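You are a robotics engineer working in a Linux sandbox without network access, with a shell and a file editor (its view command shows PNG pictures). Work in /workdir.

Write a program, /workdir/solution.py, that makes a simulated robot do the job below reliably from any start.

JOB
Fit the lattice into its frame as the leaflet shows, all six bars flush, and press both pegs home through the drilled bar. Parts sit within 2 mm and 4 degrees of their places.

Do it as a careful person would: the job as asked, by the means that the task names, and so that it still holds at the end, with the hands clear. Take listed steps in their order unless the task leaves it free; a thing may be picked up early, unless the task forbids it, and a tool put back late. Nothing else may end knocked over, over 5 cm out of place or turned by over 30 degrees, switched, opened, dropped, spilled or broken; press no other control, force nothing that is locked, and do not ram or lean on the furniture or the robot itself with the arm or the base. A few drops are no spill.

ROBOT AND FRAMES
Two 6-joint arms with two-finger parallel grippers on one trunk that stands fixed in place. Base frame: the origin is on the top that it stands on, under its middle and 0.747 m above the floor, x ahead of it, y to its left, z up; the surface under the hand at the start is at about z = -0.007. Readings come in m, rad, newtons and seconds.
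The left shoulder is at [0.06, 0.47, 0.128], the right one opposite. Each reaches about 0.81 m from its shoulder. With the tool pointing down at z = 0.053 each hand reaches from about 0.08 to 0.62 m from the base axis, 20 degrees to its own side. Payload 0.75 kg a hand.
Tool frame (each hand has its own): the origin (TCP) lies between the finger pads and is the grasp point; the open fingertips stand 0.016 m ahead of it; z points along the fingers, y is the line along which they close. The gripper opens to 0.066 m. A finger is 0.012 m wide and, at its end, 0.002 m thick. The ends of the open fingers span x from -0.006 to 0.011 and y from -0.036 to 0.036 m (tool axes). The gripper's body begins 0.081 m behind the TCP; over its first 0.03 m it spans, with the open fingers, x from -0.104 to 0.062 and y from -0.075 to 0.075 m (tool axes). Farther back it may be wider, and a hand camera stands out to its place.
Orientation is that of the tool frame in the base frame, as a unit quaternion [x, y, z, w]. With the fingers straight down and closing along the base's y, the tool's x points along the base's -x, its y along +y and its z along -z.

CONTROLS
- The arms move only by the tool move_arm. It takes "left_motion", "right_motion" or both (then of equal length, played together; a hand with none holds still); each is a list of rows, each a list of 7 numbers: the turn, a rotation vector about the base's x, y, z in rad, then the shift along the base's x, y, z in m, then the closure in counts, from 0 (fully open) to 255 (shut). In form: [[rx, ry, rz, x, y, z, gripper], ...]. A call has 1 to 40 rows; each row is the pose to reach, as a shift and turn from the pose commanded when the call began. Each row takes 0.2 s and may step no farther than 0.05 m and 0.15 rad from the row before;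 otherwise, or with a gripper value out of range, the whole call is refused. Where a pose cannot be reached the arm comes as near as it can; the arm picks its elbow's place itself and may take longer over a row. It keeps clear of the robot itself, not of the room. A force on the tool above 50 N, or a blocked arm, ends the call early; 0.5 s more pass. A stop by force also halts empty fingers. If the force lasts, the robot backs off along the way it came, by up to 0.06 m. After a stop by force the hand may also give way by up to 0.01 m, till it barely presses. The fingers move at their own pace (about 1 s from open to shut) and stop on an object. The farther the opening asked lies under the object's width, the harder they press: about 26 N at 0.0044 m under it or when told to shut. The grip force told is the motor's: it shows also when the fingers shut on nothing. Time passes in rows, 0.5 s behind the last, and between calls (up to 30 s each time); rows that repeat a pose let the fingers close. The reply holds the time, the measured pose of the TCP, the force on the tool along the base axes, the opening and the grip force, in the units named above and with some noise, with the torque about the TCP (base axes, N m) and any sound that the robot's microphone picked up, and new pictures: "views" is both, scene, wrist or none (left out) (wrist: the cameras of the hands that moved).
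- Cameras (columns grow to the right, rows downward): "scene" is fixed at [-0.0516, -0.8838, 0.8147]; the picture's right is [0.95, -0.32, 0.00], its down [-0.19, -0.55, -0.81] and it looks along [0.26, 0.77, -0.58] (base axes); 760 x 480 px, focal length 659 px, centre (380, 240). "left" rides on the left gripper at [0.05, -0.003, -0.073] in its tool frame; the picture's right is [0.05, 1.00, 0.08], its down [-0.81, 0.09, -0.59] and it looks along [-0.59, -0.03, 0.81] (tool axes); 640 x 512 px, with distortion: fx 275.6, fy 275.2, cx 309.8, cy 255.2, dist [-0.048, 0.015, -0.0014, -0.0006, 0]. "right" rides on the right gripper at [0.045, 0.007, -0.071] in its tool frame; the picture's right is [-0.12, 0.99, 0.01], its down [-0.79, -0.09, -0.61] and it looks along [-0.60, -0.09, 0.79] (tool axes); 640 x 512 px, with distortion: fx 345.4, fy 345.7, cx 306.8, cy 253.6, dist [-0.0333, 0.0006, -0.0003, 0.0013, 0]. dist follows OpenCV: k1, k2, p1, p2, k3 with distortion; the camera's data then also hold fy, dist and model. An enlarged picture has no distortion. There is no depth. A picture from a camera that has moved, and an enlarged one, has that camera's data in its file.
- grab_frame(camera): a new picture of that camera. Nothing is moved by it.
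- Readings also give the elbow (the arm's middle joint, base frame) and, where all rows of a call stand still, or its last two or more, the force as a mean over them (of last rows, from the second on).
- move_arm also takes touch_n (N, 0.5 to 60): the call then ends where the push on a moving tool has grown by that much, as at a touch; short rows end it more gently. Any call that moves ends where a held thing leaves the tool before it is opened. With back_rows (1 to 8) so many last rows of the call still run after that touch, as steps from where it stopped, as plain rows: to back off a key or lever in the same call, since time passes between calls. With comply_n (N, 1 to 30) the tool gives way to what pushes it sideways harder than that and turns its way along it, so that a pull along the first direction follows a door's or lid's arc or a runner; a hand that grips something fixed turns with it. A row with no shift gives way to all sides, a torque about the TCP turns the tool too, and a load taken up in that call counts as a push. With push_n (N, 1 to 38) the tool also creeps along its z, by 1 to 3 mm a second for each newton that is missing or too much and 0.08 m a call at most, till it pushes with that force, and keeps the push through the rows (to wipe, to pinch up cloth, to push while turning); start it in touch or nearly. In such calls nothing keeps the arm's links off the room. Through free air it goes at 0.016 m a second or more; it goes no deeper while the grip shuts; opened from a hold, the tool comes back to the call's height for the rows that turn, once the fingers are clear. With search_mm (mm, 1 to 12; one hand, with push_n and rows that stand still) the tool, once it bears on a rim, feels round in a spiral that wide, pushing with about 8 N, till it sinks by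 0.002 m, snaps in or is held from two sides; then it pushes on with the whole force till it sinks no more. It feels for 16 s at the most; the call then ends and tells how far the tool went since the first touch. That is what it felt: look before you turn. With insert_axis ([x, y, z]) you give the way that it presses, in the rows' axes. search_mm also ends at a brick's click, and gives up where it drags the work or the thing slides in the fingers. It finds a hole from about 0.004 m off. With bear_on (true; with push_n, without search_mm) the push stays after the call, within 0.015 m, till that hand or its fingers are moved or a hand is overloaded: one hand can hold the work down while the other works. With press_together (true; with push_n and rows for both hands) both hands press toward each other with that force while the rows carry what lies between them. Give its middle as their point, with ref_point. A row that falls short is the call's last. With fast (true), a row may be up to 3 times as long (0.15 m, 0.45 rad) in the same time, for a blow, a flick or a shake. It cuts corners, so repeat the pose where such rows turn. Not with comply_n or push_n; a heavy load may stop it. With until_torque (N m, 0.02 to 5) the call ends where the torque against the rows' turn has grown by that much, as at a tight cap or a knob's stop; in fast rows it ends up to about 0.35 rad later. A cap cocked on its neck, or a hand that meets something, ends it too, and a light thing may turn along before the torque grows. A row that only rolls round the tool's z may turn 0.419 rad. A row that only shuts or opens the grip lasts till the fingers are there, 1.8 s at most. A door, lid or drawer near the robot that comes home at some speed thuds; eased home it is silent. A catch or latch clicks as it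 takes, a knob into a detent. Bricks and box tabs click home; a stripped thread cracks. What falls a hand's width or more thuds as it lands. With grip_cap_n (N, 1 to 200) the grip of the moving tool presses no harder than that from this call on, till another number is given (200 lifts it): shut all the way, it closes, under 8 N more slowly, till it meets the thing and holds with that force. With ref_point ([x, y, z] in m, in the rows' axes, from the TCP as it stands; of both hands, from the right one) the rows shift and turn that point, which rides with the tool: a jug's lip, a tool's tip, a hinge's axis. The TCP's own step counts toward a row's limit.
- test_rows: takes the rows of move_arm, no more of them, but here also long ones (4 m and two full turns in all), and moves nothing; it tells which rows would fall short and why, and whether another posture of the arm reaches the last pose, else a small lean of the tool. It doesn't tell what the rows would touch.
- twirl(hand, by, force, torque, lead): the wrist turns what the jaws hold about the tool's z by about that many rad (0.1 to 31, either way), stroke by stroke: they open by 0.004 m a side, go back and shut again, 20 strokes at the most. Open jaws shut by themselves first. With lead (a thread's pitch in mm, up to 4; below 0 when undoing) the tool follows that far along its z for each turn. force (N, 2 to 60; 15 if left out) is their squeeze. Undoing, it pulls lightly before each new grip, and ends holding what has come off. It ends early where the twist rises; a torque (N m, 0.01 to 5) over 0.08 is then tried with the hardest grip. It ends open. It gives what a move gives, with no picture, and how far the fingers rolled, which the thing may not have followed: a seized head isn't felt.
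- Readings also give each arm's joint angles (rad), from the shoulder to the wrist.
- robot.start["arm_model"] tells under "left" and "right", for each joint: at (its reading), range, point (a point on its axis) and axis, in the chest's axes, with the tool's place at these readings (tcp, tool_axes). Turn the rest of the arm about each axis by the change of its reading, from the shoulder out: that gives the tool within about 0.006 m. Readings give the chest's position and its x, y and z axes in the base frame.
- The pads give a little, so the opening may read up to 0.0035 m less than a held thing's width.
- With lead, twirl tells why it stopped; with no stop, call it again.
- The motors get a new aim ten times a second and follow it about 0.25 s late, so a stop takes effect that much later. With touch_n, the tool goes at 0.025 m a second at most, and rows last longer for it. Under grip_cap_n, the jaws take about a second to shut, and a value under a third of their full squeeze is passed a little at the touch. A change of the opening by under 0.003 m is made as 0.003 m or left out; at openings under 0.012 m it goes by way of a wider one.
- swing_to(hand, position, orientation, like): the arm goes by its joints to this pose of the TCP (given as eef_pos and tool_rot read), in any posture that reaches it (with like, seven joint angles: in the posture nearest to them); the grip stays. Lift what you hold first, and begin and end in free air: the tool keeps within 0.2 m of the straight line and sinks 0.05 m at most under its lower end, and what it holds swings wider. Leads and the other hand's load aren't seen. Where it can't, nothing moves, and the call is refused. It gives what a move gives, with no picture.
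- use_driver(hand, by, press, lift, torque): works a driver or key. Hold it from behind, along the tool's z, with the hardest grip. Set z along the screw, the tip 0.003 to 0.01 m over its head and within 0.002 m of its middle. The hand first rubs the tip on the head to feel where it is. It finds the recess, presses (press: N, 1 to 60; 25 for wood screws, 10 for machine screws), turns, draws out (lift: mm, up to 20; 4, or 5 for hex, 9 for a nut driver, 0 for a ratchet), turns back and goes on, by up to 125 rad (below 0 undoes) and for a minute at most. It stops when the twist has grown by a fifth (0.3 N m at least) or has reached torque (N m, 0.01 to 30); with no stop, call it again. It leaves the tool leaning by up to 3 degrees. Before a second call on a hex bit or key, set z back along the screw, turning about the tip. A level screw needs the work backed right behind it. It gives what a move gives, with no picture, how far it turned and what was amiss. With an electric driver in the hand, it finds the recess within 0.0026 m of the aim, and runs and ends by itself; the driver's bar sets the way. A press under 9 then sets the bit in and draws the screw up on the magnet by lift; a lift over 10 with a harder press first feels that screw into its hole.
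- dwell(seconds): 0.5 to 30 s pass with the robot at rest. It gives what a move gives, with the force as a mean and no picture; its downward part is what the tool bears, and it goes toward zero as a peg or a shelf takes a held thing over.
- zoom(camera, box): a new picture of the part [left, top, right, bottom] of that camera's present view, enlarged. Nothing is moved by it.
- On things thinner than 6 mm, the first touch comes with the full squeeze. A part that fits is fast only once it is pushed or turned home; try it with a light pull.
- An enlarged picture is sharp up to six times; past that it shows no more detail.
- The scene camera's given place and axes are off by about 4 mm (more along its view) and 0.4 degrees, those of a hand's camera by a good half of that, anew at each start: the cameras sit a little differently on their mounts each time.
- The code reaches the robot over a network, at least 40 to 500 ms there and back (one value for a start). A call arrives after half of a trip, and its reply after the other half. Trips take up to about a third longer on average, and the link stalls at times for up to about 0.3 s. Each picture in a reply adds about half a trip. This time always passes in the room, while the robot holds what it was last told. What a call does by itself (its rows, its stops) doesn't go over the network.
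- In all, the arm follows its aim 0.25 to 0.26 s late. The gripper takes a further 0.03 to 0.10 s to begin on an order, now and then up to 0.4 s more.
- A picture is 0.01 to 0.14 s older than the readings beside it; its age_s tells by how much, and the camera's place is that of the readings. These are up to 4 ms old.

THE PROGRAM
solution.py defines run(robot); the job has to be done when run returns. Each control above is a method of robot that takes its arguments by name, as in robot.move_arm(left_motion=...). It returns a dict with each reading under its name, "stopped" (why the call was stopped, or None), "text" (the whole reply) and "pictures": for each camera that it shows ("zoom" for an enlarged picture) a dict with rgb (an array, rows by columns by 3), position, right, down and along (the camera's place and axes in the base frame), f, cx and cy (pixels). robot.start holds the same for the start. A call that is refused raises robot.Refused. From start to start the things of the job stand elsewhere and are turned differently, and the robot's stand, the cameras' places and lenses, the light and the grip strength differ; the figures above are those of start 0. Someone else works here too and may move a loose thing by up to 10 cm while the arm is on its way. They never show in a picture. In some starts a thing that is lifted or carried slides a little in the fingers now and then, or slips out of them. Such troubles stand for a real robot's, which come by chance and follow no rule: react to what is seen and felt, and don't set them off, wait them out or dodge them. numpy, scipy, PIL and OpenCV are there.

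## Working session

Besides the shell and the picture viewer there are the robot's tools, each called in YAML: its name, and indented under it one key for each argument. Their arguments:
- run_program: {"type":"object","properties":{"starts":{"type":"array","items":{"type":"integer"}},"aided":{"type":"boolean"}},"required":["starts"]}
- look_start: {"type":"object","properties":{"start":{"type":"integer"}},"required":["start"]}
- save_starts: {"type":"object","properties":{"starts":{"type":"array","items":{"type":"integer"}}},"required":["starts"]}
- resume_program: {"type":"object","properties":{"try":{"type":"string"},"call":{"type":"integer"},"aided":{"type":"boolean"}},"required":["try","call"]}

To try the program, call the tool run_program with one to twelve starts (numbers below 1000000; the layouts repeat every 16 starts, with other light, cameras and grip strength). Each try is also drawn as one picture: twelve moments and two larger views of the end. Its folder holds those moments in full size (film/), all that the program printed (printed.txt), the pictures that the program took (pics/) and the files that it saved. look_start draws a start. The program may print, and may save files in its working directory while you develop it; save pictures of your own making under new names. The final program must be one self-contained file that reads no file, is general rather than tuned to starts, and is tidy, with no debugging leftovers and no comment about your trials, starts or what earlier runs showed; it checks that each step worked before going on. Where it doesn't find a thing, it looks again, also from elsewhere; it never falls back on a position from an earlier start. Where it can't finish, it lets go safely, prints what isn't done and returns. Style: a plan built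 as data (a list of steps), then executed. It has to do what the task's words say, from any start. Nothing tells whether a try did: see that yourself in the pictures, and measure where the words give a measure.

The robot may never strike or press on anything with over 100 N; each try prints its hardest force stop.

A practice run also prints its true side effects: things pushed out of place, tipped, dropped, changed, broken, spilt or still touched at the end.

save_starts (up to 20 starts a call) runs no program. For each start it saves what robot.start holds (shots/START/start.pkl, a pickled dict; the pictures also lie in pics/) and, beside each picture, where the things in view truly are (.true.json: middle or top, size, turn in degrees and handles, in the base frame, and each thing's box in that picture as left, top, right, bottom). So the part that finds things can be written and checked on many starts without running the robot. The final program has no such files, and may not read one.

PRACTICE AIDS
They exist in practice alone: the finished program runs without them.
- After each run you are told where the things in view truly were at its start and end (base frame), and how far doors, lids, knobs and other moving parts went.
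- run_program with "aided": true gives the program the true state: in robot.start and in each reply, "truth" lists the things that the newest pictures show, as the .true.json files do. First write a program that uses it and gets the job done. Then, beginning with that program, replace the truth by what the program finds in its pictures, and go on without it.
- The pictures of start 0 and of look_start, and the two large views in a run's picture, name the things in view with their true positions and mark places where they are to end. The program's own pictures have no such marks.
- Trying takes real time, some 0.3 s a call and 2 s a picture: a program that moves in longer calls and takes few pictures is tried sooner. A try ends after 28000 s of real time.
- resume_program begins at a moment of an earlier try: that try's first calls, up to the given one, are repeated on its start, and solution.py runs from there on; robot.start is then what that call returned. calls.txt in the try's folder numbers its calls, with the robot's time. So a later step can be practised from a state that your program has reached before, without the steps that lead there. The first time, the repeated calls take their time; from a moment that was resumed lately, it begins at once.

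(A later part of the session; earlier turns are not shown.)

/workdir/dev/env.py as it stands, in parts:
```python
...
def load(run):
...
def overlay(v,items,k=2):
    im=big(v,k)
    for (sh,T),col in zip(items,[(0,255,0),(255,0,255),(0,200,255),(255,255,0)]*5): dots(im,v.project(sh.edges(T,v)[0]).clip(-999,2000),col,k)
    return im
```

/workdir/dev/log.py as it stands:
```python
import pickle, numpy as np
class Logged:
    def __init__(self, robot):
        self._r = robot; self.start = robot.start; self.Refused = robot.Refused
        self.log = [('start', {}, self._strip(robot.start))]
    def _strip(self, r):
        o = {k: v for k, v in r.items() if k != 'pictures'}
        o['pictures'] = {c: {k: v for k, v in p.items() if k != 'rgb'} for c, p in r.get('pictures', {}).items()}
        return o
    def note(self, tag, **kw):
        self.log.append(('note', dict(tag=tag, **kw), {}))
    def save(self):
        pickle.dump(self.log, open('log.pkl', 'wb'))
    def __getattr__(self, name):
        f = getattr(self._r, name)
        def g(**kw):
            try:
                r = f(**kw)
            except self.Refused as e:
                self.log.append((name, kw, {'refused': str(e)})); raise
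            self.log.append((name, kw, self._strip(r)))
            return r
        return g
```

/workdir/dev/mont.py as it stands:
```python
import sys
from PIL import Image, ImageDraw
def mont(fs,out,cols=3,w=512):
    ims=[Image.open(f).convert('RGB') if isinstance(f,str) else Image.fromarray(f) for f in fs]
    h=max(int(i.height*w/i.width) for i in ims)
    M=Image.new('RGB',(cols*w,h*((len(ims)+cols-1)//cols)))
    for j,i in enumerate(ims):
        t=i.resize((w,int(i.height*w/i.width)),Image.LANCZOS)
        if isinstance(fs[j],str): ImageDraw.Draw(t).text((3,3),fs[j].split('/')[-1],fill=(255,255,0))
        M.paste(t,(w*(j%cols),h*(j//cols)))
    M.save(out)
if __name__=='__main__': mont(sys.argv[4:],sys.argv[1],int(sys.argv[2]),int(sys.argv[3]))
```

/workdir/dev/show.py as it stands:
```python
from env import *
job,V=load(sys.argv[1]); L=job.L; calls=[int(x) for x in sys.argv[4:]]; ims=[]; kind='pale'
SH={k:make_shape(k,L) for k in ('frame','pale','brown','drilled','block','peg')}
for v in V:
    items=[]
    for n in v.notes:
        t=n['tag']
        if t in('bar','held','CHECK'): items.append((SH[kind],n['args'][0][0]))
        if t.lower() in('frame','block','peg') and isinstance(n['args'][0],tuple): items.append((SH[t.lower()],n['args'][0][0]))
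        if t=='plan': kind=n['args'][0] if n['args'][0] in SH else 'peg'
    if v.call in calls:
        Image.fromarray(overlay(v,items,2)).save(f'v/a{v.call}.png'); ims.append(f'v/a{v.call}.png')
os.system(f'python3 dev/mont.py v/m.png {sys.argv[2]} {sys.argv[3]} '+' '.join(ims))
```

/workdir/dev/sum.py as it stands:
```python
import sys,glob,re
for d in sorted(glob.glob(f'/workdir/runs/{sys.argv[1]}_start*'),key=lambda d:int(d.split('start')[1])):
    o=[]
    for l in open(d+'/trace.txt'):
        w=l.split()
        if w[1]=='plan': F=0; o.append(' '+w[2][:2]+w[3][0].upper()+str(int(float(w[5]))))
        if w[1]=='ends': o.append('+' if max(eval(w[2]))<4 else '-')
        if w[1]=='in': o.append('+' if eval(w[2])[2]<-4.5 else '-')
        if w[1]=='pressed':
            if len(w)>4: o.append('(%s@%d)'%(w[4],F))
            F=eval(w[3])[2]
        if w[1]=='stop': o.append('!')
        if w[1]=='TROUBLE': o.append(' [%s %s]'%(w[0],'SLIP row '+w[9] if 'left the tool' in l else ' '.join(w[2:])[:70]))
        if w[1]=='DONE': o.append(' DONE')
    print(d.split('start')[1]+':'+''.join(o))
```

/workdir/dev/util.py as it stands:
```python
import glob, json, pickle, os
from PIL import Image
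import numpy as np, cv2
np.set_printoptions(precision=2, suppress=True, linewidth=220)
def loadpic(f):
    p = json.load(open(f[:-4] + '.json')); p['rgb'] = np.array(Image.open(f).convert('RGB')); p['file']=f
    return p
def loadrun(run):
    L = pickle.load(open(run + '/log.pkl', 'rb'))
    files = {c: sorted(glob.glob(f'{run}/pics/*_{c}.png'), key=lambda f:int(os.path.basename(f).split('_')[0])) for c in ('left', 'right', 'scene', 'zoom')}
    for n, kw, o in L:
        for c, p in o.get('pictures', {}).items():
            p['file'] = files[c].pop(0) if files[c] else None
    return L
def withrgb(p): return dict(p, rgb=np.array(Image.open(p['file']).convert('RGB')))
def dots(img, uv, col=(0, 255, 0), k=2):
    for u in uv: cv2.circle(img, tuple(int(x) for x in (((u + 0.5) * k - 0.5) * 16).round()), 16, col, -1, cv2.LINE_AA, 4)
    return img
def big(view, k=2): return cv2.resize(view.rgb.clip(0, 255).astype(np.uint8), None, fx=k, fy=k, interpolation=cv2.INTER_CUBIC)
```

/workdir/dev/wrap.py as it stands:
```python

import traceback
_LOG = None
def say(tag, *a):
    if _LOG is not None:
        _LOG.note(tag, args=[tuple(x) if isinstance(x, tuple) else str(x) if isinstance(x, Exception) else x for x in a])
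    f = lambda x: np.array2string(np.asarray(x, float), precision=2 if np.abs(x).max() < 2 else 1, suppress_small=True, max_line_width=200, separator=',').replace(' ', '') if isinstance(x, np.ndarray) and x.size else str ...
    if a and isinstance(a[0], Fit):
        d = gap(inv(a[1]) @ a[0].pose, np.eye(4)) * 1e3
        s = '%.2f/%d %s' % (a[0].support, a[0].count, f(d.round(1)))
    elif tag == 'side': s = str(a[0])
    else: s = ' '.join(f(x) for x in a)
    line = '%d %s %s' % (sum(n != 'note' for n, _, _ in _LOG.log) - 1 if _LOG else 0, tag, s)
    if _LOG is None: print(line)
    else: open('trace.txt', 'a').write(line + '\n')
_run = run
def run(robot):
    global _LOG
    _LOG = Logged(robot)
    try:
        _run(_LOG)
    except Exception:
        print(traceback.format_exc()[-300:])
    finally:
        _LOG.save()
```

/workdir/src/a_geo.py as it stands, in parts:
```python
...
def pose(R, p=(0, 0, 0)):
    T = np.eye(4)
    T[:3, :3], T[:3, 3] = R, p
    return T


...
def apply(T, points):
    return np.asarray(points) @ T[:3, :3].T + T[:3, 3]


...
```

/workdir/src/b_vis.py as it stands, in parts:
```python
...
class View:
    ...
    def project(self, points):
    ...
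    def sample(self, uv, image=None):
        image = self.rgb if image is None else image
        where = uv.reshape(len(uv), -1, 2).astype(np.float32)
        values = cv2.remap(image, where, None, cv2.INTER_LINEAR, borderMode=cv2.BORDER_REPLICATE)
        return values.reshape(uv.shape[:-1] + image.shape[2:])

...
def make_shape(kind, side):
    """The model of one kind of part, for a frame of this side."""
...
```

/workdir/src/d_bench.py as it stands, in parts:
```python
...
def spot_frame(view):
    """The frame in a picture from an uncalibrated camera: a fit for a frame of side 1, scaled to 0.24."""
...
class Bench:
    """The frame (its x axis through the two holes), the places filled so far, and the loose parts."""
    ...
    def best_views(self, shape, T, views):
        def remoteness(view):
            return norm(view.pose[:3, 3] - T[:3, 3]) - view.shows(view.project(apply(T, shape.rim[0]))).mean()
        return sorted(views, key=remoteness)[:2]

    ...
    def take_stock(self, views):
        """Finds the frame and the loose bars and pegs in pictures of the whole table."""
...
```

run_program:
  starts: [6,8,9,10,11,12,13,14,15]
  aided: true

```text
start 6: the program ran to its end; ended at 90 s after 21 calls; force stops 0; side effects: none; picture: runs/016_start6/film.png
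truly, at the start (base frame, m): lattice frame middle [0.234, 0.168, 0.003], turned -176.0 degrees; pale lattice bar middle [0.319, 0.313, 0.003], turned 4.0 degrees; pale lattice bar middle [0.257, 0.59, 0.003], turned 20.0 degrees; pale lattice bar middle [0.277, -0.05, 0.003], turned 176.0 degrees; brown lattice bar middle [0.321, -0.124, 0.003], turned 8.0 degrees; drilled lattice bar middle [0.287, -0.183, 0.003], turned -180.0 degrees; brown lattice bar middle [0.349, 0.379, 0.003], turned 4.0 degrees; dark peg middle [0.298, 0.467, 0.018], turned 22.0 degrees; dark peg middle [0.335, 0.47, 0.018], turned 69.0 degrees; guide bar middle [0.48, -0.445, 0.001], turned -88.0 degrees; short rail blank middle [0.264, -0.393, 0.003], turned -90.0 degrees; bush block middle [0.408, -0.663, 0.003], turned 7.0 degrees; brass spacer middle [0.345, -0.267, 0.004], turned -131.0 degrees; drill jig leaflet middle [0.659, -0.402, 0.128], turned -82.0 degrees; brass spacer middle [0.41, -0.245, 0.004], turned -46.0 degrees; peg block middle [0.317, 0.469, 0.002], turned 4.0 degrees
truly, at the end (base frame, m): lattice frame middle [0.234, 0.168, 0.003], turned -176.0 degrees; pale lattice bar middle [0.319, 0.313, 0.003], turned 4.0 degrees; pale lattice bar middle [0.257, 0.59, 0.003], turned 20.0 degrees; pale lattice bar middle [0.277, -0.05, 0.003], turned 176.0 degrees; brown lattice bar middle [0.321, -0.124, 0.003], turned 8.0 degrees; drilled lattice bar middle [0.287, -0.183, 0.003], turned -180.0 degrees; brown lattice bar middle [0.349, 0.379, 0.003], turned 4.0 degrees; dark peg middle [0.298, 0.467, 0.018], turned 22.0 degrees; peg block middle [0.317, 0.469, 0.002], turned 4.0 degrees; lattice leaflet middle [0.568, 0.132, 0.128], turned -85.0 degrees; red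 wedge middle [0.18, 0.744, 0.018], turned -75.0 degrees; brass spacer middle [0.345, -0.267, 0.004], turned -131.0 degrees; brass spacer middle [0.41, -0.245, 0.004], turned -46.0 degrees
ine 1200, in run
    _run(_LOG)
    ~~~~^^^^^^
  File "solution.py", line 1142, in run
    job.survey()
    ~~~~~~~~~~^^
  File "solution.py", line 832, in survey
    raise Trouble(f'the {arm.name} camera does not see the frame well')
<run_path>.Trouble: the right camera does not see the frame well

start 8: the program ran to its end; ended at 631 s after 220 calls; force stops 0; side effects: none; picture: runs/016_start8/film.png
truly, at the start (base frame, m): lattice frame middle [0.299, -0.107, 0.009], turned -107.0 degrees; pale lattice bar middle [0.331, 0.063, 0.009], turned -3.0 degrees; pale lattice bar middle [0.255, 0.251, 0.009], turned 149.0 degrees; pale lattice bar middle [0.354, -0.444, 0.009], turned 163.0 degrees; brown lattice bar middle [0.302, -0.303, 0.009], turned 167.0 degrees; drilled lattice bar middle [0.407, 0.112, 0.009], turned 175.0 degrees; brown lattice bar middle [0.249, -0.333, 0.009], turned -9.0 degrees; lattice leaflet middle [0.584, -0.208, 0.128], turned -97.0 degrees; peg block middle [0.474, 0.223, 0.008], turned -12.0 degrees; brass spacer middle [0.277, -0.512, 0.009], turned -142.0 degrees; brass spacer middle [0.223, -0.5, 0.009], turned -84.0 degrees
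truly, at the end (base frame, m): lattice frame middle [0.299, -0.103, 0.009], turned -106.0 degrees; pale lattice bar middle [0.299, -0.103, 0.009], turned -16.0 degrees; pale lattice bar middle [0.314, -0.05, 0.009], turned 164.0 degrees; pale lattice bar middle [0.284, -0.156, 0.009], turned 164.0 degrees; brown lattice bar middle [0.246, -0.088, 0.009], turned -106.0 degrees; drilled lattice bar middle [0.299, -0.103, 0.009], turned 74.0 degrees; brown lattice bar middle [0.352, -0.118, 0.009], turned 74.0 degrees; dark peg middle [0.329, 0.004, 0.017], turned 59.0 degrees; dark peg middle [0.269, -0.211, 0.017], turned 88.0 degrees; red wedge middle [0.309, 0.532, 0.026], turned -43.0 degrees; brass spacer middle [0.277, -0.512, 0.009], turned -142.0 degrees; brass spacer middle [0.223, -0.5, 0.009], turned -84.0 degrees; dowel block middle [0.258, 0.6, 0.008], turned 16.0 degrees; short rail blank middle [0.155, -0.643, 0.009], turned -108.0 degrees; guide bar middle [0.364, -0.725, 0.006], turned -89.0 degrees; peg block middle [0.473, 0.223, 0.008], turned -12.0 degrees

start 9: the program ran to its end; ended at 498 s after 187 calls; force stops 0; side effects: none; picture: runs/016_start9/film.png
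truly, at the start (base frame, m): lattice frame middle [0.301, 0.058, 0.005], turned -76.0 degrees; pale lattice bar middle [0.281, 0.204, 0.005], turned 10.0 degrees; pale lattice bar middle [0.372, -0.266, 0.005], turned -166.0 degrees; pale lattice bar middle [0.246, 0.307, 0.005], turned 7.0 degrees; brown lattice bar middle [0.257, -0.132, 0.005], turned 22.0 degrees; drilled lattice bar middle [0.326, 0.27, 0.005], turned -163.0 degrees; brown lattice bar middle [0.319, -0.189, 0.005], turned -162.0 degrees; dark peg middle [0.336, 0.433, 0.02], turned 35.0 degrees; dark peg middle [0.371, 0.45, 0.02], turned 148.0 degrees; lattice leaflet middle [0.554, 0.067, 0.124], turned -74.0 degrees; brass spacer middle [0.3, -0.386, 0.005], turned -48.0 degrees; brass spacer middle [0.434, -0.349, 0.005], turned -40.0 degrees; peg block middle [0.353, 0.442, 0.003], turned 26.0 degrees
truly, at the end (base frame, m): lattice frame middle [0.303, 0.063, 0.005], turned -78.0 degrees; pale lattice bar middle [0.303, 0.063, 0.005], turned 12.0 degrees; pale lattice bar middle [0.314, 0.012, 0.005], turned -168.0 degrees; pale lattice bar middle [0.292, 0.115, 0.005], turned 12.0 degrees; brown lattice bar middle [0.354, 0.074, 0.005], turned 102.0 degrees; drilled lattice bar middle [0.303, 0.063, 0.005], turned 102.0 degrees; brown lattice bar middle [0.251, 0.052, 0.005], turned -78.0 degrees; dark peg middle [0.325, -0.041, 0.012], turned -19.0 degrees; dark peg middle [0.28, 0.167, 0.012], turned 171.0 degrees; brass spacer middle [0.3, -0.386, 0.005], turned -48.0 degrees; peg block middle [0.356, 0.442, 0.003], turned 26.0 degrees; short rail blank middle [0.29, -0.546, 0.005], turned -73.0 degrees; brass spacer middle [0.434, -0.349, 0.005], turned -40.0 degrees; guide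 bar middle [0.532, -0.495, 0.001], turned -89.0 degrees; bush block middle [0.468, -0.75, 0.004], turned 12.0 degrees

start 10: the program ran to its end; ended at 556 s after 209 calls; force stops 0; side effects: none; picture: runs/016_start10/film.png
truly, at the start (base frame, m): lattice frame middle [0.318, -0.022, 0.007], turned -82.0 degrees; pale lattice bar middle [0.372, 0.428, 0.007], turned 171.0 degrees; pale lattice bar middle [0.36, 0.265, 0.007], turned -170.0 degrees; pale lattice bar middle [0.321, -0.312, 0.007], turned -178.0 degrees; brown lattice bar middle [0.372, 0.197, 0.007], turned 28.0 degrees; drilled lattice bar middle [0.385, -0.202, 0.007], turned 171.0 degrees; brown lattice bar middle [0.294, -0.26, 0.007], turned 3.0 degrees; dark peg middle [0.4, 0.327, 0.024], turned 161.0 degrees; dark peg middle [0.443, 0.328, 0.024], turned 141.0 degrees; lattice leaflet middle [0.616, 0.002, 0.121], turned -87.0 degrees; peg block middle [0.422, 0.327, 0.006], turned 1.0 degrees; brass spacer middle [0.372, -0.367, 0.006], turned -94.0 degrees; brass spacer middle [0.437, -0.367, 0.006], turned -76.0 degrees
truly, at the end (base frame, m): lattice frame middle [0.32, -0.028, 0.007], turned -82.0 degrees; pale lattice bar middle [0.311, 0.03, 0.007], turned -172.0 degrees; pale lattice bar middle [0.32, -0.028, 0.007], turned -172.0 degrees; pale lattice bar middle [0.328, -0.085, 0.007], turned -172.0 degrees; brown lattice bar middle [0.377, -0.02, 0.007], turned 98.0 degrees; drilled lattice bar middle [0.32, -0.027, 0.007], turned -82.0 degrees; brown lattice bar middle [0.262, -0.036, 0.007], turned 98.0 degrees; dark peg middle [0.336, -0.144, 0.015], turned 163.0 degrees; dark peg middle [0.303, 0.088, 0.015], turned 165.0 degrees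; short rail blank middle [0.233, -0.561, 0.007], turned -95.0 degrees; brass spacer middle [0.372, -0.367, 0.006], turned -94.0 degrees; red wedge middle [0.232, 0.625, 0.024], turned -140.0 degrees; peg block middle [0.423, 0.326, 0.006], turned 2.0 degrees; brass spacer middle [0.437, -0.367, 0.006], turned -76.0 degrees; dowel block middle [0.116, 0.628, 0.006], turned 13.0 degrees; guide bar middle [0.491, -0.562, 0.003], turned -74.0 degrees

start 11: the program ran to its end; ended at 477 s after 183 calls; force stops 0; side effects: none; picture: runs/016_start11/film.png
truly, at the start (base frame, m): lattice frame middle [0.255, 0.029, 0.007], turned -74.0 degrees; pale lattice bar middle [0.26, 0.197, 0.007], turned 13.0 degrees; pale lattice bar middle [0.388, -0.239, 0.007], turned -177.0 degrees; pale lattice bar middle [0.278, -0.211, 0.007], turned -172.0 degrees; brown lattice bar middle [0.205, -0.149, 0.007], turned 12.0 degrees; drilled lattice bar middle [0.194, 0.253, 0.007], turned -169.0 degrees; brown lattice bar middle [0.288, 0.35, 0.007], turned -163.0 degrees; lattice leaflet middle [0.558, 0.076, 0.135], turned -85.0 degrees; brass spacer middle [0.403, -0.292, 0.006], turned -114.0 degrees; peg block middle [0.093, 0.304, 0.005], turned -13.0 degrees
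truly, at the end (base frame, m): lattice frame middle [0.257, 0.029, 0.007], turned -73.0 degrees; pale lattice bar middle [0.241, 0.082, 0.007], turned 17.0 degrees; pale lattice bar middle [0.273, -0.024, 0.007], turned -163.0 degrees; pale lattice bar middle [0.257, 0.029, 0.007], turned -163.0 degrees; brown lattice bar middle [0.204, 0.012, 0.007], turned 107.0 degrees; drilled lattice bar middle [0.257, 0.029, 0.007], turned 107.0 degrees; brown lattice bar middle [0.31, 0.045, 0.007], turned 107.0 degrees; dark peg middle [0.224, 0.136, 0.014], turned -172.0 degrees; short rail blank middle [0.25, -0.514, 0.007], turned -67.0 degrees; brass spacer middle [0.237, -0.354, 0.006], turned -29.0 degrees; brass spacer middle [0.403, -0.292, 0.006], turned -114.0 degrees; peg block middle [0.093, 0.302, 0.005], turned -12.0 degrees; guide bar middle [0.483, -0.508, 0.003], turned -97.0 degrees; red wedge middle [0.175, 0.705, 0.022], turned -29.0 degrees; drill jig leaflet middle [0.644, -0.513, 0.135], turned -82.0 degrees; bush block middle [0.396, -0.777, 0.006], turned 8.0 degrees

start 12: the program ran to its end; ended at 492 s after 189 calls; force stops 0; side effects: none; picture: runs/016_start12/film.png
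truly, at the start (base frame, m): lattice frame middle [0.251, 0.0, 0.004], turned 93.0 degrees; pale lattice bar middle [0.507, -0.277, 0.004], turned -164.0 degrees; pale lattice bar middle [0.33, -0.194, 0.004], turned 7.0 degrees; pale lattice bar middle [0.177, 0.267, 0.004], turned 7.0 degrees; brown lattice bar middle [0.278, 0.153, 0.004], turned 178.0 degrees; drilled lattice bar middle [0.261, 0.228, 0.004], turned -164.0 degrees; brown lattice bar middle [0.354, -0.235, 0.004], turned 13.0 degrees; dark peg middle [0.235, 0.354, 0.019], turned -133.0 degrees; dark peg middle [0.273, 0.341, 0.019], turned 44.0 degrees; lattice leaflet middle [0.559, 0.052, 0.135], turned -81.0 degrees; peg block middle [0.254, 0.348, 0.002], turned -19.0 degrees; brass spacer middle [0.388, -0.416, 0.003], turned -89.0 degrees
truly, at the end (base frame, m): lattice frame middle [0.249, 0.002, 0.004], turned 94.0 degrees; pale lattice bar middle [0.252, -0.053, 0.004], turned -176.0 degrees; pale lattice bar middle [0.249, 0.002, 0.004], turned 4.0 degrees; pale lattice bar middle [0.245, 0.057, 0.004], turned 4.0 degrees; brown lattice bar middle [0.303, 0.005, 0.004], turned 94.0 degrees; drilled lattice bar middle [0.249, 0.002, 0.004], turned 94.0 degrees; brown lattice bar middle [0.194, -0.002, 0.004], turned 94.0 degrees; dark peg middle [0.256, -0.11, 0.011], turned 179.0 degrees; dark peg middle [0.274, 0.341, 0.019], turned 42.0 degrees; brass spacer middle [0.295, -0.45, 0.003], turned -79.0 degrees; peg block middle [0.255, 0.349, 0.002], turned -21.0 degrees; brass spacer middle [0.388, -0.416, 0.003], turned -89.0 degrees; red wedge middle [0.216, 0.634, 0.021], turned -54.0 degrees; short rail blank middle [0.285, -0.64, 0.004], turned -85.0 degrees; guide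 bar middle [0.492, -0.573, -0.001], turned -74.0 degrees; dowel block middle [0.031, 0.63, 0.003], turned 12.0 degrees

start 13: the program ran to its end; ended at 475 s after 177 calls; force stops 0; side effects: none; picture: runs/016_start13/film.png
truly, at the start (base frame, m): lattice frame middle [0.344, -0.08, 0.003], turned -98.0 degrees; pale lattice bar middle [0.353, 0.131, 0.003], turned 178.0 degrees; pale lattice bar middle [0.378, -0.255, 0.003], turned 178.0 degrees; pale lattice bar middle [0.372, 0.167, 0.003], turned -2.0 degrees; brown lattice bar middle [0.342, 0.079, 0.003], turned -5.0 degrees; drilled lattice bar middle [0.28, -0.391, 0.003], turned 167.0 degrees; brown lattice bar middle [0.227, -0.31, 0.003], turned 3.0 degrees; dark peg middle [0.302, 0.256, 0.018], turned 55.0 degrees; dark peg middle [0.336, 0.233, 0.018], turned 121.0 degrees; peg block middle [0.319, 0.245, 0.001], turned -33.0 degrees; lattice leaflet middle [0.633, -0.138, 0.132], turned -96.0 degrees; brass spacer middle [0.279, -0.438, 0.002], turned -56.0 degrees; brass spacer middle [0.363, -0.459, 0.002], turned -145.0 degrees
truly, at the end (base frame, m): lattice frame middle [0.345, -0.078, 0.003], turned -97.0 degrees; pale lattice bar middle [0.345, -0.078, 0.003], turned 173.0 degrees; pale lattice bar middle [0.338, -0.132, 0.003], turned 173.0 degrees; pale lattice bar middle [0.352, -0.024, 0.003], turned -7.0 degrees; brown lattice bar middle [0.291, -0.071, 0.003], turned -97.0 degrees; drilled lattice bar middle [0.345, -0.078, 0.003], turned -97.0 degrees; brown lattice bar middle [0.399, -0.085, 0.003], turned 83.0 degrees; dark peg middle [0.359, 0.032, 0.01], turned 46.0 degrees; dark peg middle [0.331, -0.187, 0.01], turned 45.0 degrees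; brass spacer middle [0.279, -0.438, 0.002], turned -56.0 degrees; trial dowel middle [0.302, 0.541, 0.019], turned -107.0 degrees; trial dowel middle [0.267, 0.551, 0.019], turned -107.0 degrees; trial dowel middle [0.232, 0.562, 0.019], turned -107.0 degrees; brass spacer middle [0.363, -0.459, 0.002], turned -145.0 degrees; trial dowel middle [0.312, 0.576, 0.019], turned -107.0 degrees; trial dowel middle [0.277, 0.586, 0.019], turned -107.0 degrees

start 14: the program ran to its end; ended at 620 s after 220 calls; force stops 0; side effects: none; picture: runs/016_start14/film.png
truly, at the start (base frame, m): lattice frame middle [0.205, 0.001, 0.007], turned 6.0 degrees; pale lattice bar middle [0.309, 0.179, 0.007], turned 1.0 degrees; pale lattice bar middle [0.328, 0.239, 0.007], turned 11.0 degrees; pale lattice bar middle [0.291, -0.293, 0.007], turned -162.0 degrees; brown lattice bar middle [0.282, 0.305, 0.007], turned 12.0 degrees; drilled lattice bar middle [0.341, -0.153, 0.007], turned 7.0 degrees; brown lattice bar middle [0.204, -0.218, 0.007], turned 14.0 degrees; dark peg middle [0.268, 0.381, 0.023], turned 40.0 degrees; dark peg middle [0.31, 0.378, 0.023], turned 102.0 degrees; guide bar middle [0.49, -0.556, 0.002], turned -95.0 degrees; brass spacer middle [0.336, -0.345, 0.007], turned -74.0 degrees; short rail blank middle [0.293, -0.585, 0.006], turned -90.0 degrees; brass spacer middle [0.274, -0.348, 0.007], turned -93.0 degrees; drill jig leaflet middle [0.648, -0.542, 0.127], turned -84.0 degrees; peg block middle [0.289, 0.38, 0.005], turned -4.0 degrees; bush block middle [0.388, -0.793, 0.006], turned 6.0 degrees
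truly, at the end (base frame, m): lattice frame middle [0.205, 0.004, 0.007], turned 6.0 degrees; pale lattice bar middle [0.205, 0.004, 0.007], turned -84.0 degrees; pale lattice bar middle [0.261, 0.01, 0.007], turned -84.0 degrees; pale lattice bar middle [0.148, -0.002, 0.007], turned -84.0 degrees; brown lattice bar middle [0.198, 0.06, 0.007], turned 6.0 degrees; drilled lattice bar middle [0.341, -0.153, 0.007], turned 7.0 degrees; brown lattice bar middle [0.188, -0.223, 0.007], turned 14.0 degrees; dark peg middle [0.268, 0.381, 0.023], turned 40.0 degrees; dark peg middle [0.31, 0.378, 0.023], turned 102.0 degrees; peg block middle [0.289, 0.38, 0.005], turned -4.0 degrees; brass spacer middle [0.274, -0.348, 0.007], turned -93.0 degrees; brass spacer middle [0.336, -0.345, 0.007], turned -74.0 degrees; short rail blank middle [0.293, -0.585, 0.006], turned -90.0 degrees; guide bar middle [0.49, -0.556, 0.002], turned -95.0 degrees; drill jig leaflet middle [0.648, -0.542, 0.127], turned -84.0 degrees; bush block middle [0.388, -0.793, 0.006], turned 6.0 degrees

start 15: the program ran to its end; ended at 458 s after 174 calls; force stops 0; side effects: none; picture: runs/016_start15/film.png
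truly, at the start (base frame, m): lattice frame middle [0.221, 0.021, 0.003], turned 95.0 degrees; pale lattice bar middle [0.275, 0.185, 0.003], turned 1.0 degrees; pale lattice bar middle [0.229, 0.23, 0.003], turned 11.0 degrees; pale lattice bar middle [0.435, 0.408, 0.003], turned 171.0 degrees; brown lattice bar middle [0.337, -0.298, 0.003], turned -6.0 degrees; drilled lattice bar middle [0.311, -0.151, 0.003], turned 172.0 degrees; brown lattice bar middle [0.303, -0.23, 0.003], turned 9.0 degrees; dark peg middle [0.352, 0.307, 0.02], turned -40.0 degrees; dark peg middle [0.384, 0.334, 0.02], turned 57.0 degrees; peg block middle [0.368, 0.321, 0.002], turned 40.0 degrees; lattice leaflet middle [0.557, 0.042, 0.117], turned -85.0 degrees; brass spacer middle [0.304, -0.373, 0.004], turned -48.0 degrees; brass spacer middle [0.251, -0.39, 0.004], turned -113.0 degrees
truly, at the end (base frame, m): lattice frame middle [0.221, 0.021, 0.003], turned 93.0 degrees; pale lattice bar middle [0.224, -0.036, 0.003], turned 3.0 degrees; pale lattice bar middle [0.221, 0.021, 0.003], turned 3.0 degrees; pale lattice bar middle [0.218, 0.077, 0.003], turned -177.0 degrees; brown lattice bar middle [0.165, 0.018, 0.003], turned 93.0 degrees; drilled lattice bar middle [0.221, 0.021, 0.003], turned -87.0 degrees; brown lattice bar middle [0.278, 0.023, 0.003], turned 93.0 degrees; dark peg middle [0.227, -0.094, 0.011], turned -116.0 degrees; dark peg middle [0.215, 0.135, 0.011], turned 77.0 degrees; brass spacer middle [0.251, -0.39, 0.004], turned -113.0 degrees; brass spacer middle [0.304, -0.373, 0.004], turned -48.0 degrees; peg block middle [0.367, 0.32, 0.002], turned 41.0 degrees; red wedge middle [0.209, 0.682, 0.021], turned -131.0 degrees; guide bar middle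 [0.451, -0.574, 0.0], turned -88.0 degrees; trial dowel middle [0.029, 0.668, 0.02], turned -63.0 degrees; trial dowel middle [-0.004, 0.651, 0.02], turned -63.0 degrees
```

```bash
cd /workdir; python3 dev/sum.py 016
```

```text
6:
8: paL16 [28 SLIP row 4] paL16+ paL30+ paR0+ brR0+ brR0+ drL23---+ peL40+ prR0(True@7) peL10 [179 the peg is not where it was] peL10+ prL0(True@7) DONE
9: paL0+ paL0+ paR0+ brR23+ brR0+ drL0 [98 the drilled bar is not where it was] drL0+ peL18+ prR0(True@14) peL10+ prL0(True@19) DONE
10: paL0+ paL8+ paR0+ brL8+ brR0 [83 that is not a brown bar] brR0 [96 that is not a brown bar] brR0+ drR0+ peL33-+ prR0(True@13) peL18+ prL0(True@13) DONE
11: paL0+ paR0+ paR0+ brL0+ brR0+ drL0+ peL18+ prR0(True@18) peL10 [143 the peg is not where it was] peL10+ prL0(True@18) DONE
12: paL0+ paR0+ paR0+ brL0+ brR0+ drL0+ peL26+ prR0(True@16) peL10 [143 the peg is not where it was] peL10 [157 the peg is not where it was] peL10 [174 the peg is not where it was]
13: paL8-+ paL30+ paR0+ brL16+ brR0+ drR0+ peL40+ prR0(True@7) peL10+ prL0(True@9) DONE
14: paL0 [29 the frame is not where it was] paL0+ paL0+ paR0+ brL0 [108 the brown bar is not seen in the hand] brL0+ [147 the brown bar is not flush] brR0----- [195 the brown bar does not go in]
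15: paL0+ paL0-+ paL0+ brR0+ brR0+ drR0+ peL18+ prR0(True@18) peL18+ prL0(True@10) DONE
```

```bash
cd /workdir && cat runs/016_start6/trace.txt; for s in 8 10 11 12 14; do echo == $s; grep -B2 TROU runs/016_start$s/trace.txt | grep -v -E 'TROU|^--' | cut -c1-80; done; grep -h -E "holes|brown \[" runs/016_start10/trace.txt | tr '\n' ' '; echo; awk '/plan drilled/,/CHECK/' runs/016_start8/trace.txt; python3 dev/show.py runs/016_start14 3 600 29 108 147;  cp v/m.png v/m1.png; python3 dev/show.py runs/016_start12 3 600 143 157 174; python3 dev/mont.py v/m.png 3 600 v/a29.png v/a108.png v/a147.png v/a143.png v/a157.png v/a174.png
```

```text
11 sightings [0.97,0.97,0.66,0.44,0.95,0.48,0.98]
21 sightings [0.34,0.39,0.37,0.36,0.36,0.43,0.4]
== 8
24 bar 1.00/202 [-2.,0.6,-0.6,1.2,1.3,-0.5]
26 grasp [-0.9,-1.2,-0.4,-0.4,-2.9,0.6]
179 block 1.00/82 [2.2,0.9,0.8,-0.1,-2.1,-3.2]
179 peg 0.33/9 [0.,-0.3,-0.,-0.2,-0.6,-0.]
== 10
83 bar 1.00/207 [2.8,2.,1.5,0.7,-3.,3.1]
83 holes 1.42
96 bar 0.99/206 [2.1,2.,0.8,1.,-2.8,3.8]
96 holes 1.39
== 11
143 block 0.98/80 [1.5,-0.1,-0.7,1.1,-0.9,-7.4]
143 peg 0.44/12 [0.3,0.6,0.,-0.6,0.3,0.2]
== 12
143 block 0.99/81 [-1.,-0.1,0.8,-0.8,-1.3,-18.]
143 peg 0.33/9 [0.1,-0.2,0.,0.4,0.6,-0.]
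157 block 0.92/79 [0.9,0.7,-0.1,0.3,-2.7,0.4]
157 peg 0.15/4 [0.,-0.1,0.,-0.3,-0.,-0.]
174 block 0.89/76 [1.4,0.7,-0.3,0.3,-2.7,0.1]
174 peg 0.15/4 [0.,-0.2,0.,-0.1,-0.,-0.]
== 14
29 held 0.99/195 [-0.2,-0.4,0.5,0.1,-2.1,6.2]
29 frame 0.62/223 [-0.2,0.2,0.5,0.,0.4,-0.4]
106 over 1 [-0.,-0.9,-0.9,-6.1,0.8,3.7]
108 held 0.47/64 [0.3,0.3,0.1,0.,-13.3,-0.1]
147 frame 0.86/619 [0.8,2.2,-0.8,0.6,1.5,-2.]
147 CHECK 0.67/127 [0.3,-1.2,8.6,0.6,8.3,-0.]
193 held 0.92/143 [5.3,-0.3,-0.7,-0.1,12.7,-6.4]
193 ends [24.,26.]
21 holes [0.05,1.18] 21 brown [1.29,1.28,1.25,1.04,1.01] 21 holes 0.01 21 holes 0.0 21 holes 0.02 67 holes 0.02 83 holes 1.42 95 brown [1.28,1.24,0.93,0.86] 95 holes 0.01 95 holes 0.11 96 holes 1.39 108 brown [1.28,1.24,0.93,0.85] 108 holes 0.01 108 holes 1.34 109 holes 0.01 124 holes 1.43 
116 plan drilled left 2.02 23.0 [-6.,-106.7]
118 bar 0.96/186 [-0.4,-0.6,-0.6,0.3,-2.,1.5]
118 holes 1.24
119 bar 0.98/165 [0.,-0.3,-0.6,-1.4,-3.3,-2.6]
121 grasp [0.6,-1.8,2.,-5.4,-4.,-5.8]
124 held 0.85/137 [0.,-2.1,2.1,0.,12.7,-22.2]
124 frame 0.96/328 [-0.3,-1.2,-0.6,-2.,2.1,2.]
126 over -1 [0.4,-0.9,2.5,-7.6,0.3,-3.]
128 held 0.95/157 [2.2,1.7,-3.3,-0.1,21.3,12.9]
128 ends [10.9,12.]
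130 held 0.83/137 [-0.,1.,6.2,0.1,-85.6,-2.9]
130 frame 0.93/357 [2.6,1.,0.,2.,0.3,3.]
132 over 1 [0.2,-0.5,-0.5,-2.7,-6.1,0.8]
134 held 0.92/153 [1.6,-0.5,2.5,-0.,5.9,10.1]
134 ends [10.2,10.8]
136 held 0.99/165 [0.,-0.5,1.1,-0.1,4.8,6.4]
136 frame 0.96/449 [-0.4,-0.5,0.3,-0.3,0.5,2.9]
138 over -1 [0.9,-0.,2.2,-5.2,-2.3,5.]
140 held 0.97/151 [1.7,0.2,-0.2,-0.,31.9,7.6]
140 ends [13.7,10.6]
142 held 0.95/159 [0.,0.1,-0.3,-0.1,-2.5,0.2]
142 frame 0.94/330 [1.1,0.7,-0.,-0.5,-0.3,-6.9]
144 over 1 [1.6,-0.2,-2.4,0.9,-1.6,7.8]
146 held 0.97/115 [0.5,0.3,-1.1,-0.,8.2,-3.5]
146 ends [-0.42,-1.16]
150 frame 0.94/1602 [-0.8,0.8,1.6,0.7,0.4,3.9]
150 CHECK 1.00/82 [-0.1,-0.,-0.2,-0.,-0.6,0.1]
```

View /workdir/v/m.png

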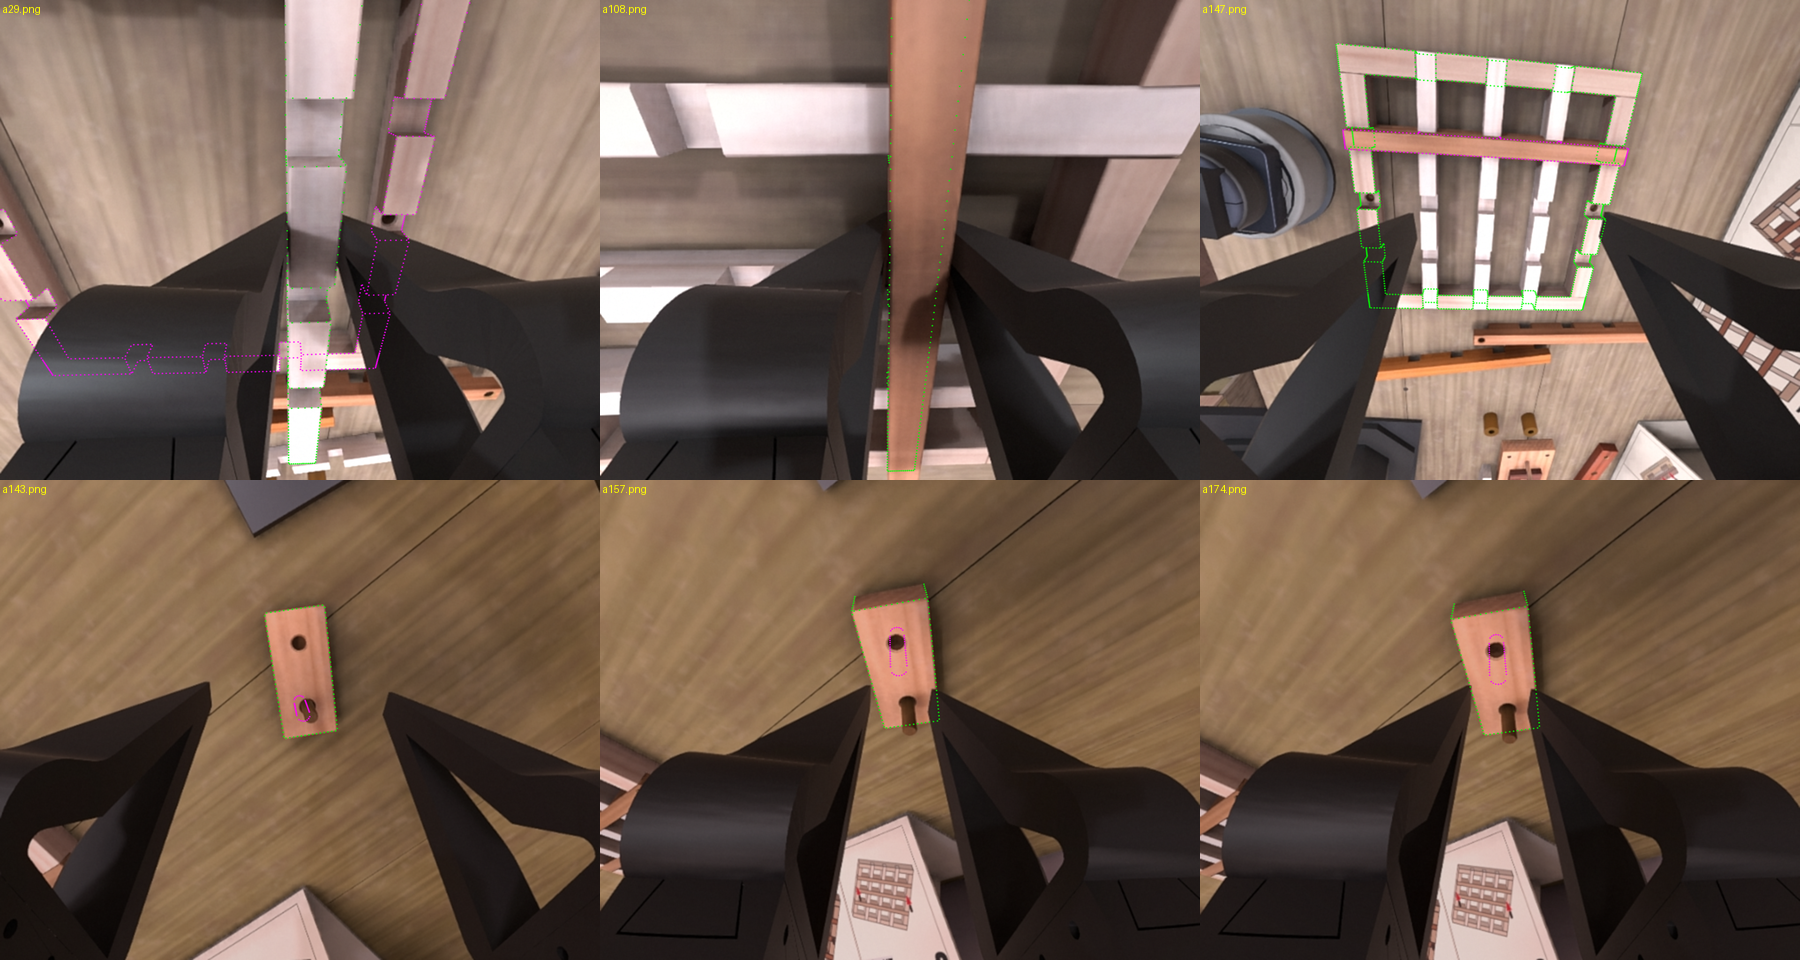

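```bash
cd /workdir && python3 dev/show.py runs/016_start8 3 600 124 130; cat > dev/t10.py <<'E'
from env import *
job,V=load('runs/016_start6')
for i,k in enumerate((6,15)):
    v=V[k]; f=spot_frame(v); Image.fromarray(overlay(v,[(make_shape('frame',0.24),f.pose)])).save(f'v/b{i}.png')
job,V=load('runs/016_start10'); import env; env.say=lambda *a:0
b=Bench(job.FT,job.L,V[:18]); W=V[:5]+V[9:14]; b.take_stock(W); p=min([p for p in b.loose if p.kind!='pale'],key=lambda p:abs(p.pose[1,3]+0.2))
v=b.best_views(b.shapes['brown'],p.pose,W)[0]; Image.fromarray(overlay(v,[(b.shapes['brown'],p.pose)])).save('v/b2.png')
Y,Z=np.meshgrid(np.arange(-0.01,0.09,0.00025),np.arange(0.025,-0.075,-0.00025)); S=0;N=0
for s in (8,9,10,11,12,13,15):
    job,V=load(f'runs/016_start{s}'); ops={k:o for k,(n,kw,o) in enumerate([x for x in job.log if x[0]!='note'])}
    for v in V[18::2]:
        o=ops[v.call][v.arm.name+'_opening']
        for sg in (-1,1):
            uv=v.project(apply(v.tool,np.stack([0*Y,sg*(Y+o/2),Z],-1))); ins=((uv>2)&(uv<v.size-3)).all(-1)
            S=S+v.sample(uv,v.robot_mask)*ins; N=N+ins
im=cv2.applyColorMap((255*S/np.maximum(N,1)).astype(np.uint8),cv2.COLORMAP_JET)[...,::-1].copy(); im[:,::40]=255; im[20::40]=255
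Image.fromarray(im).resize((500,400)).save('v/b3.png')
E
python3 dev/t10.py; python3 dev/mont.py v/m.png 3 560 v/a124.png v/a130.png v/b[0-3].png
```

```text
(no output)
```

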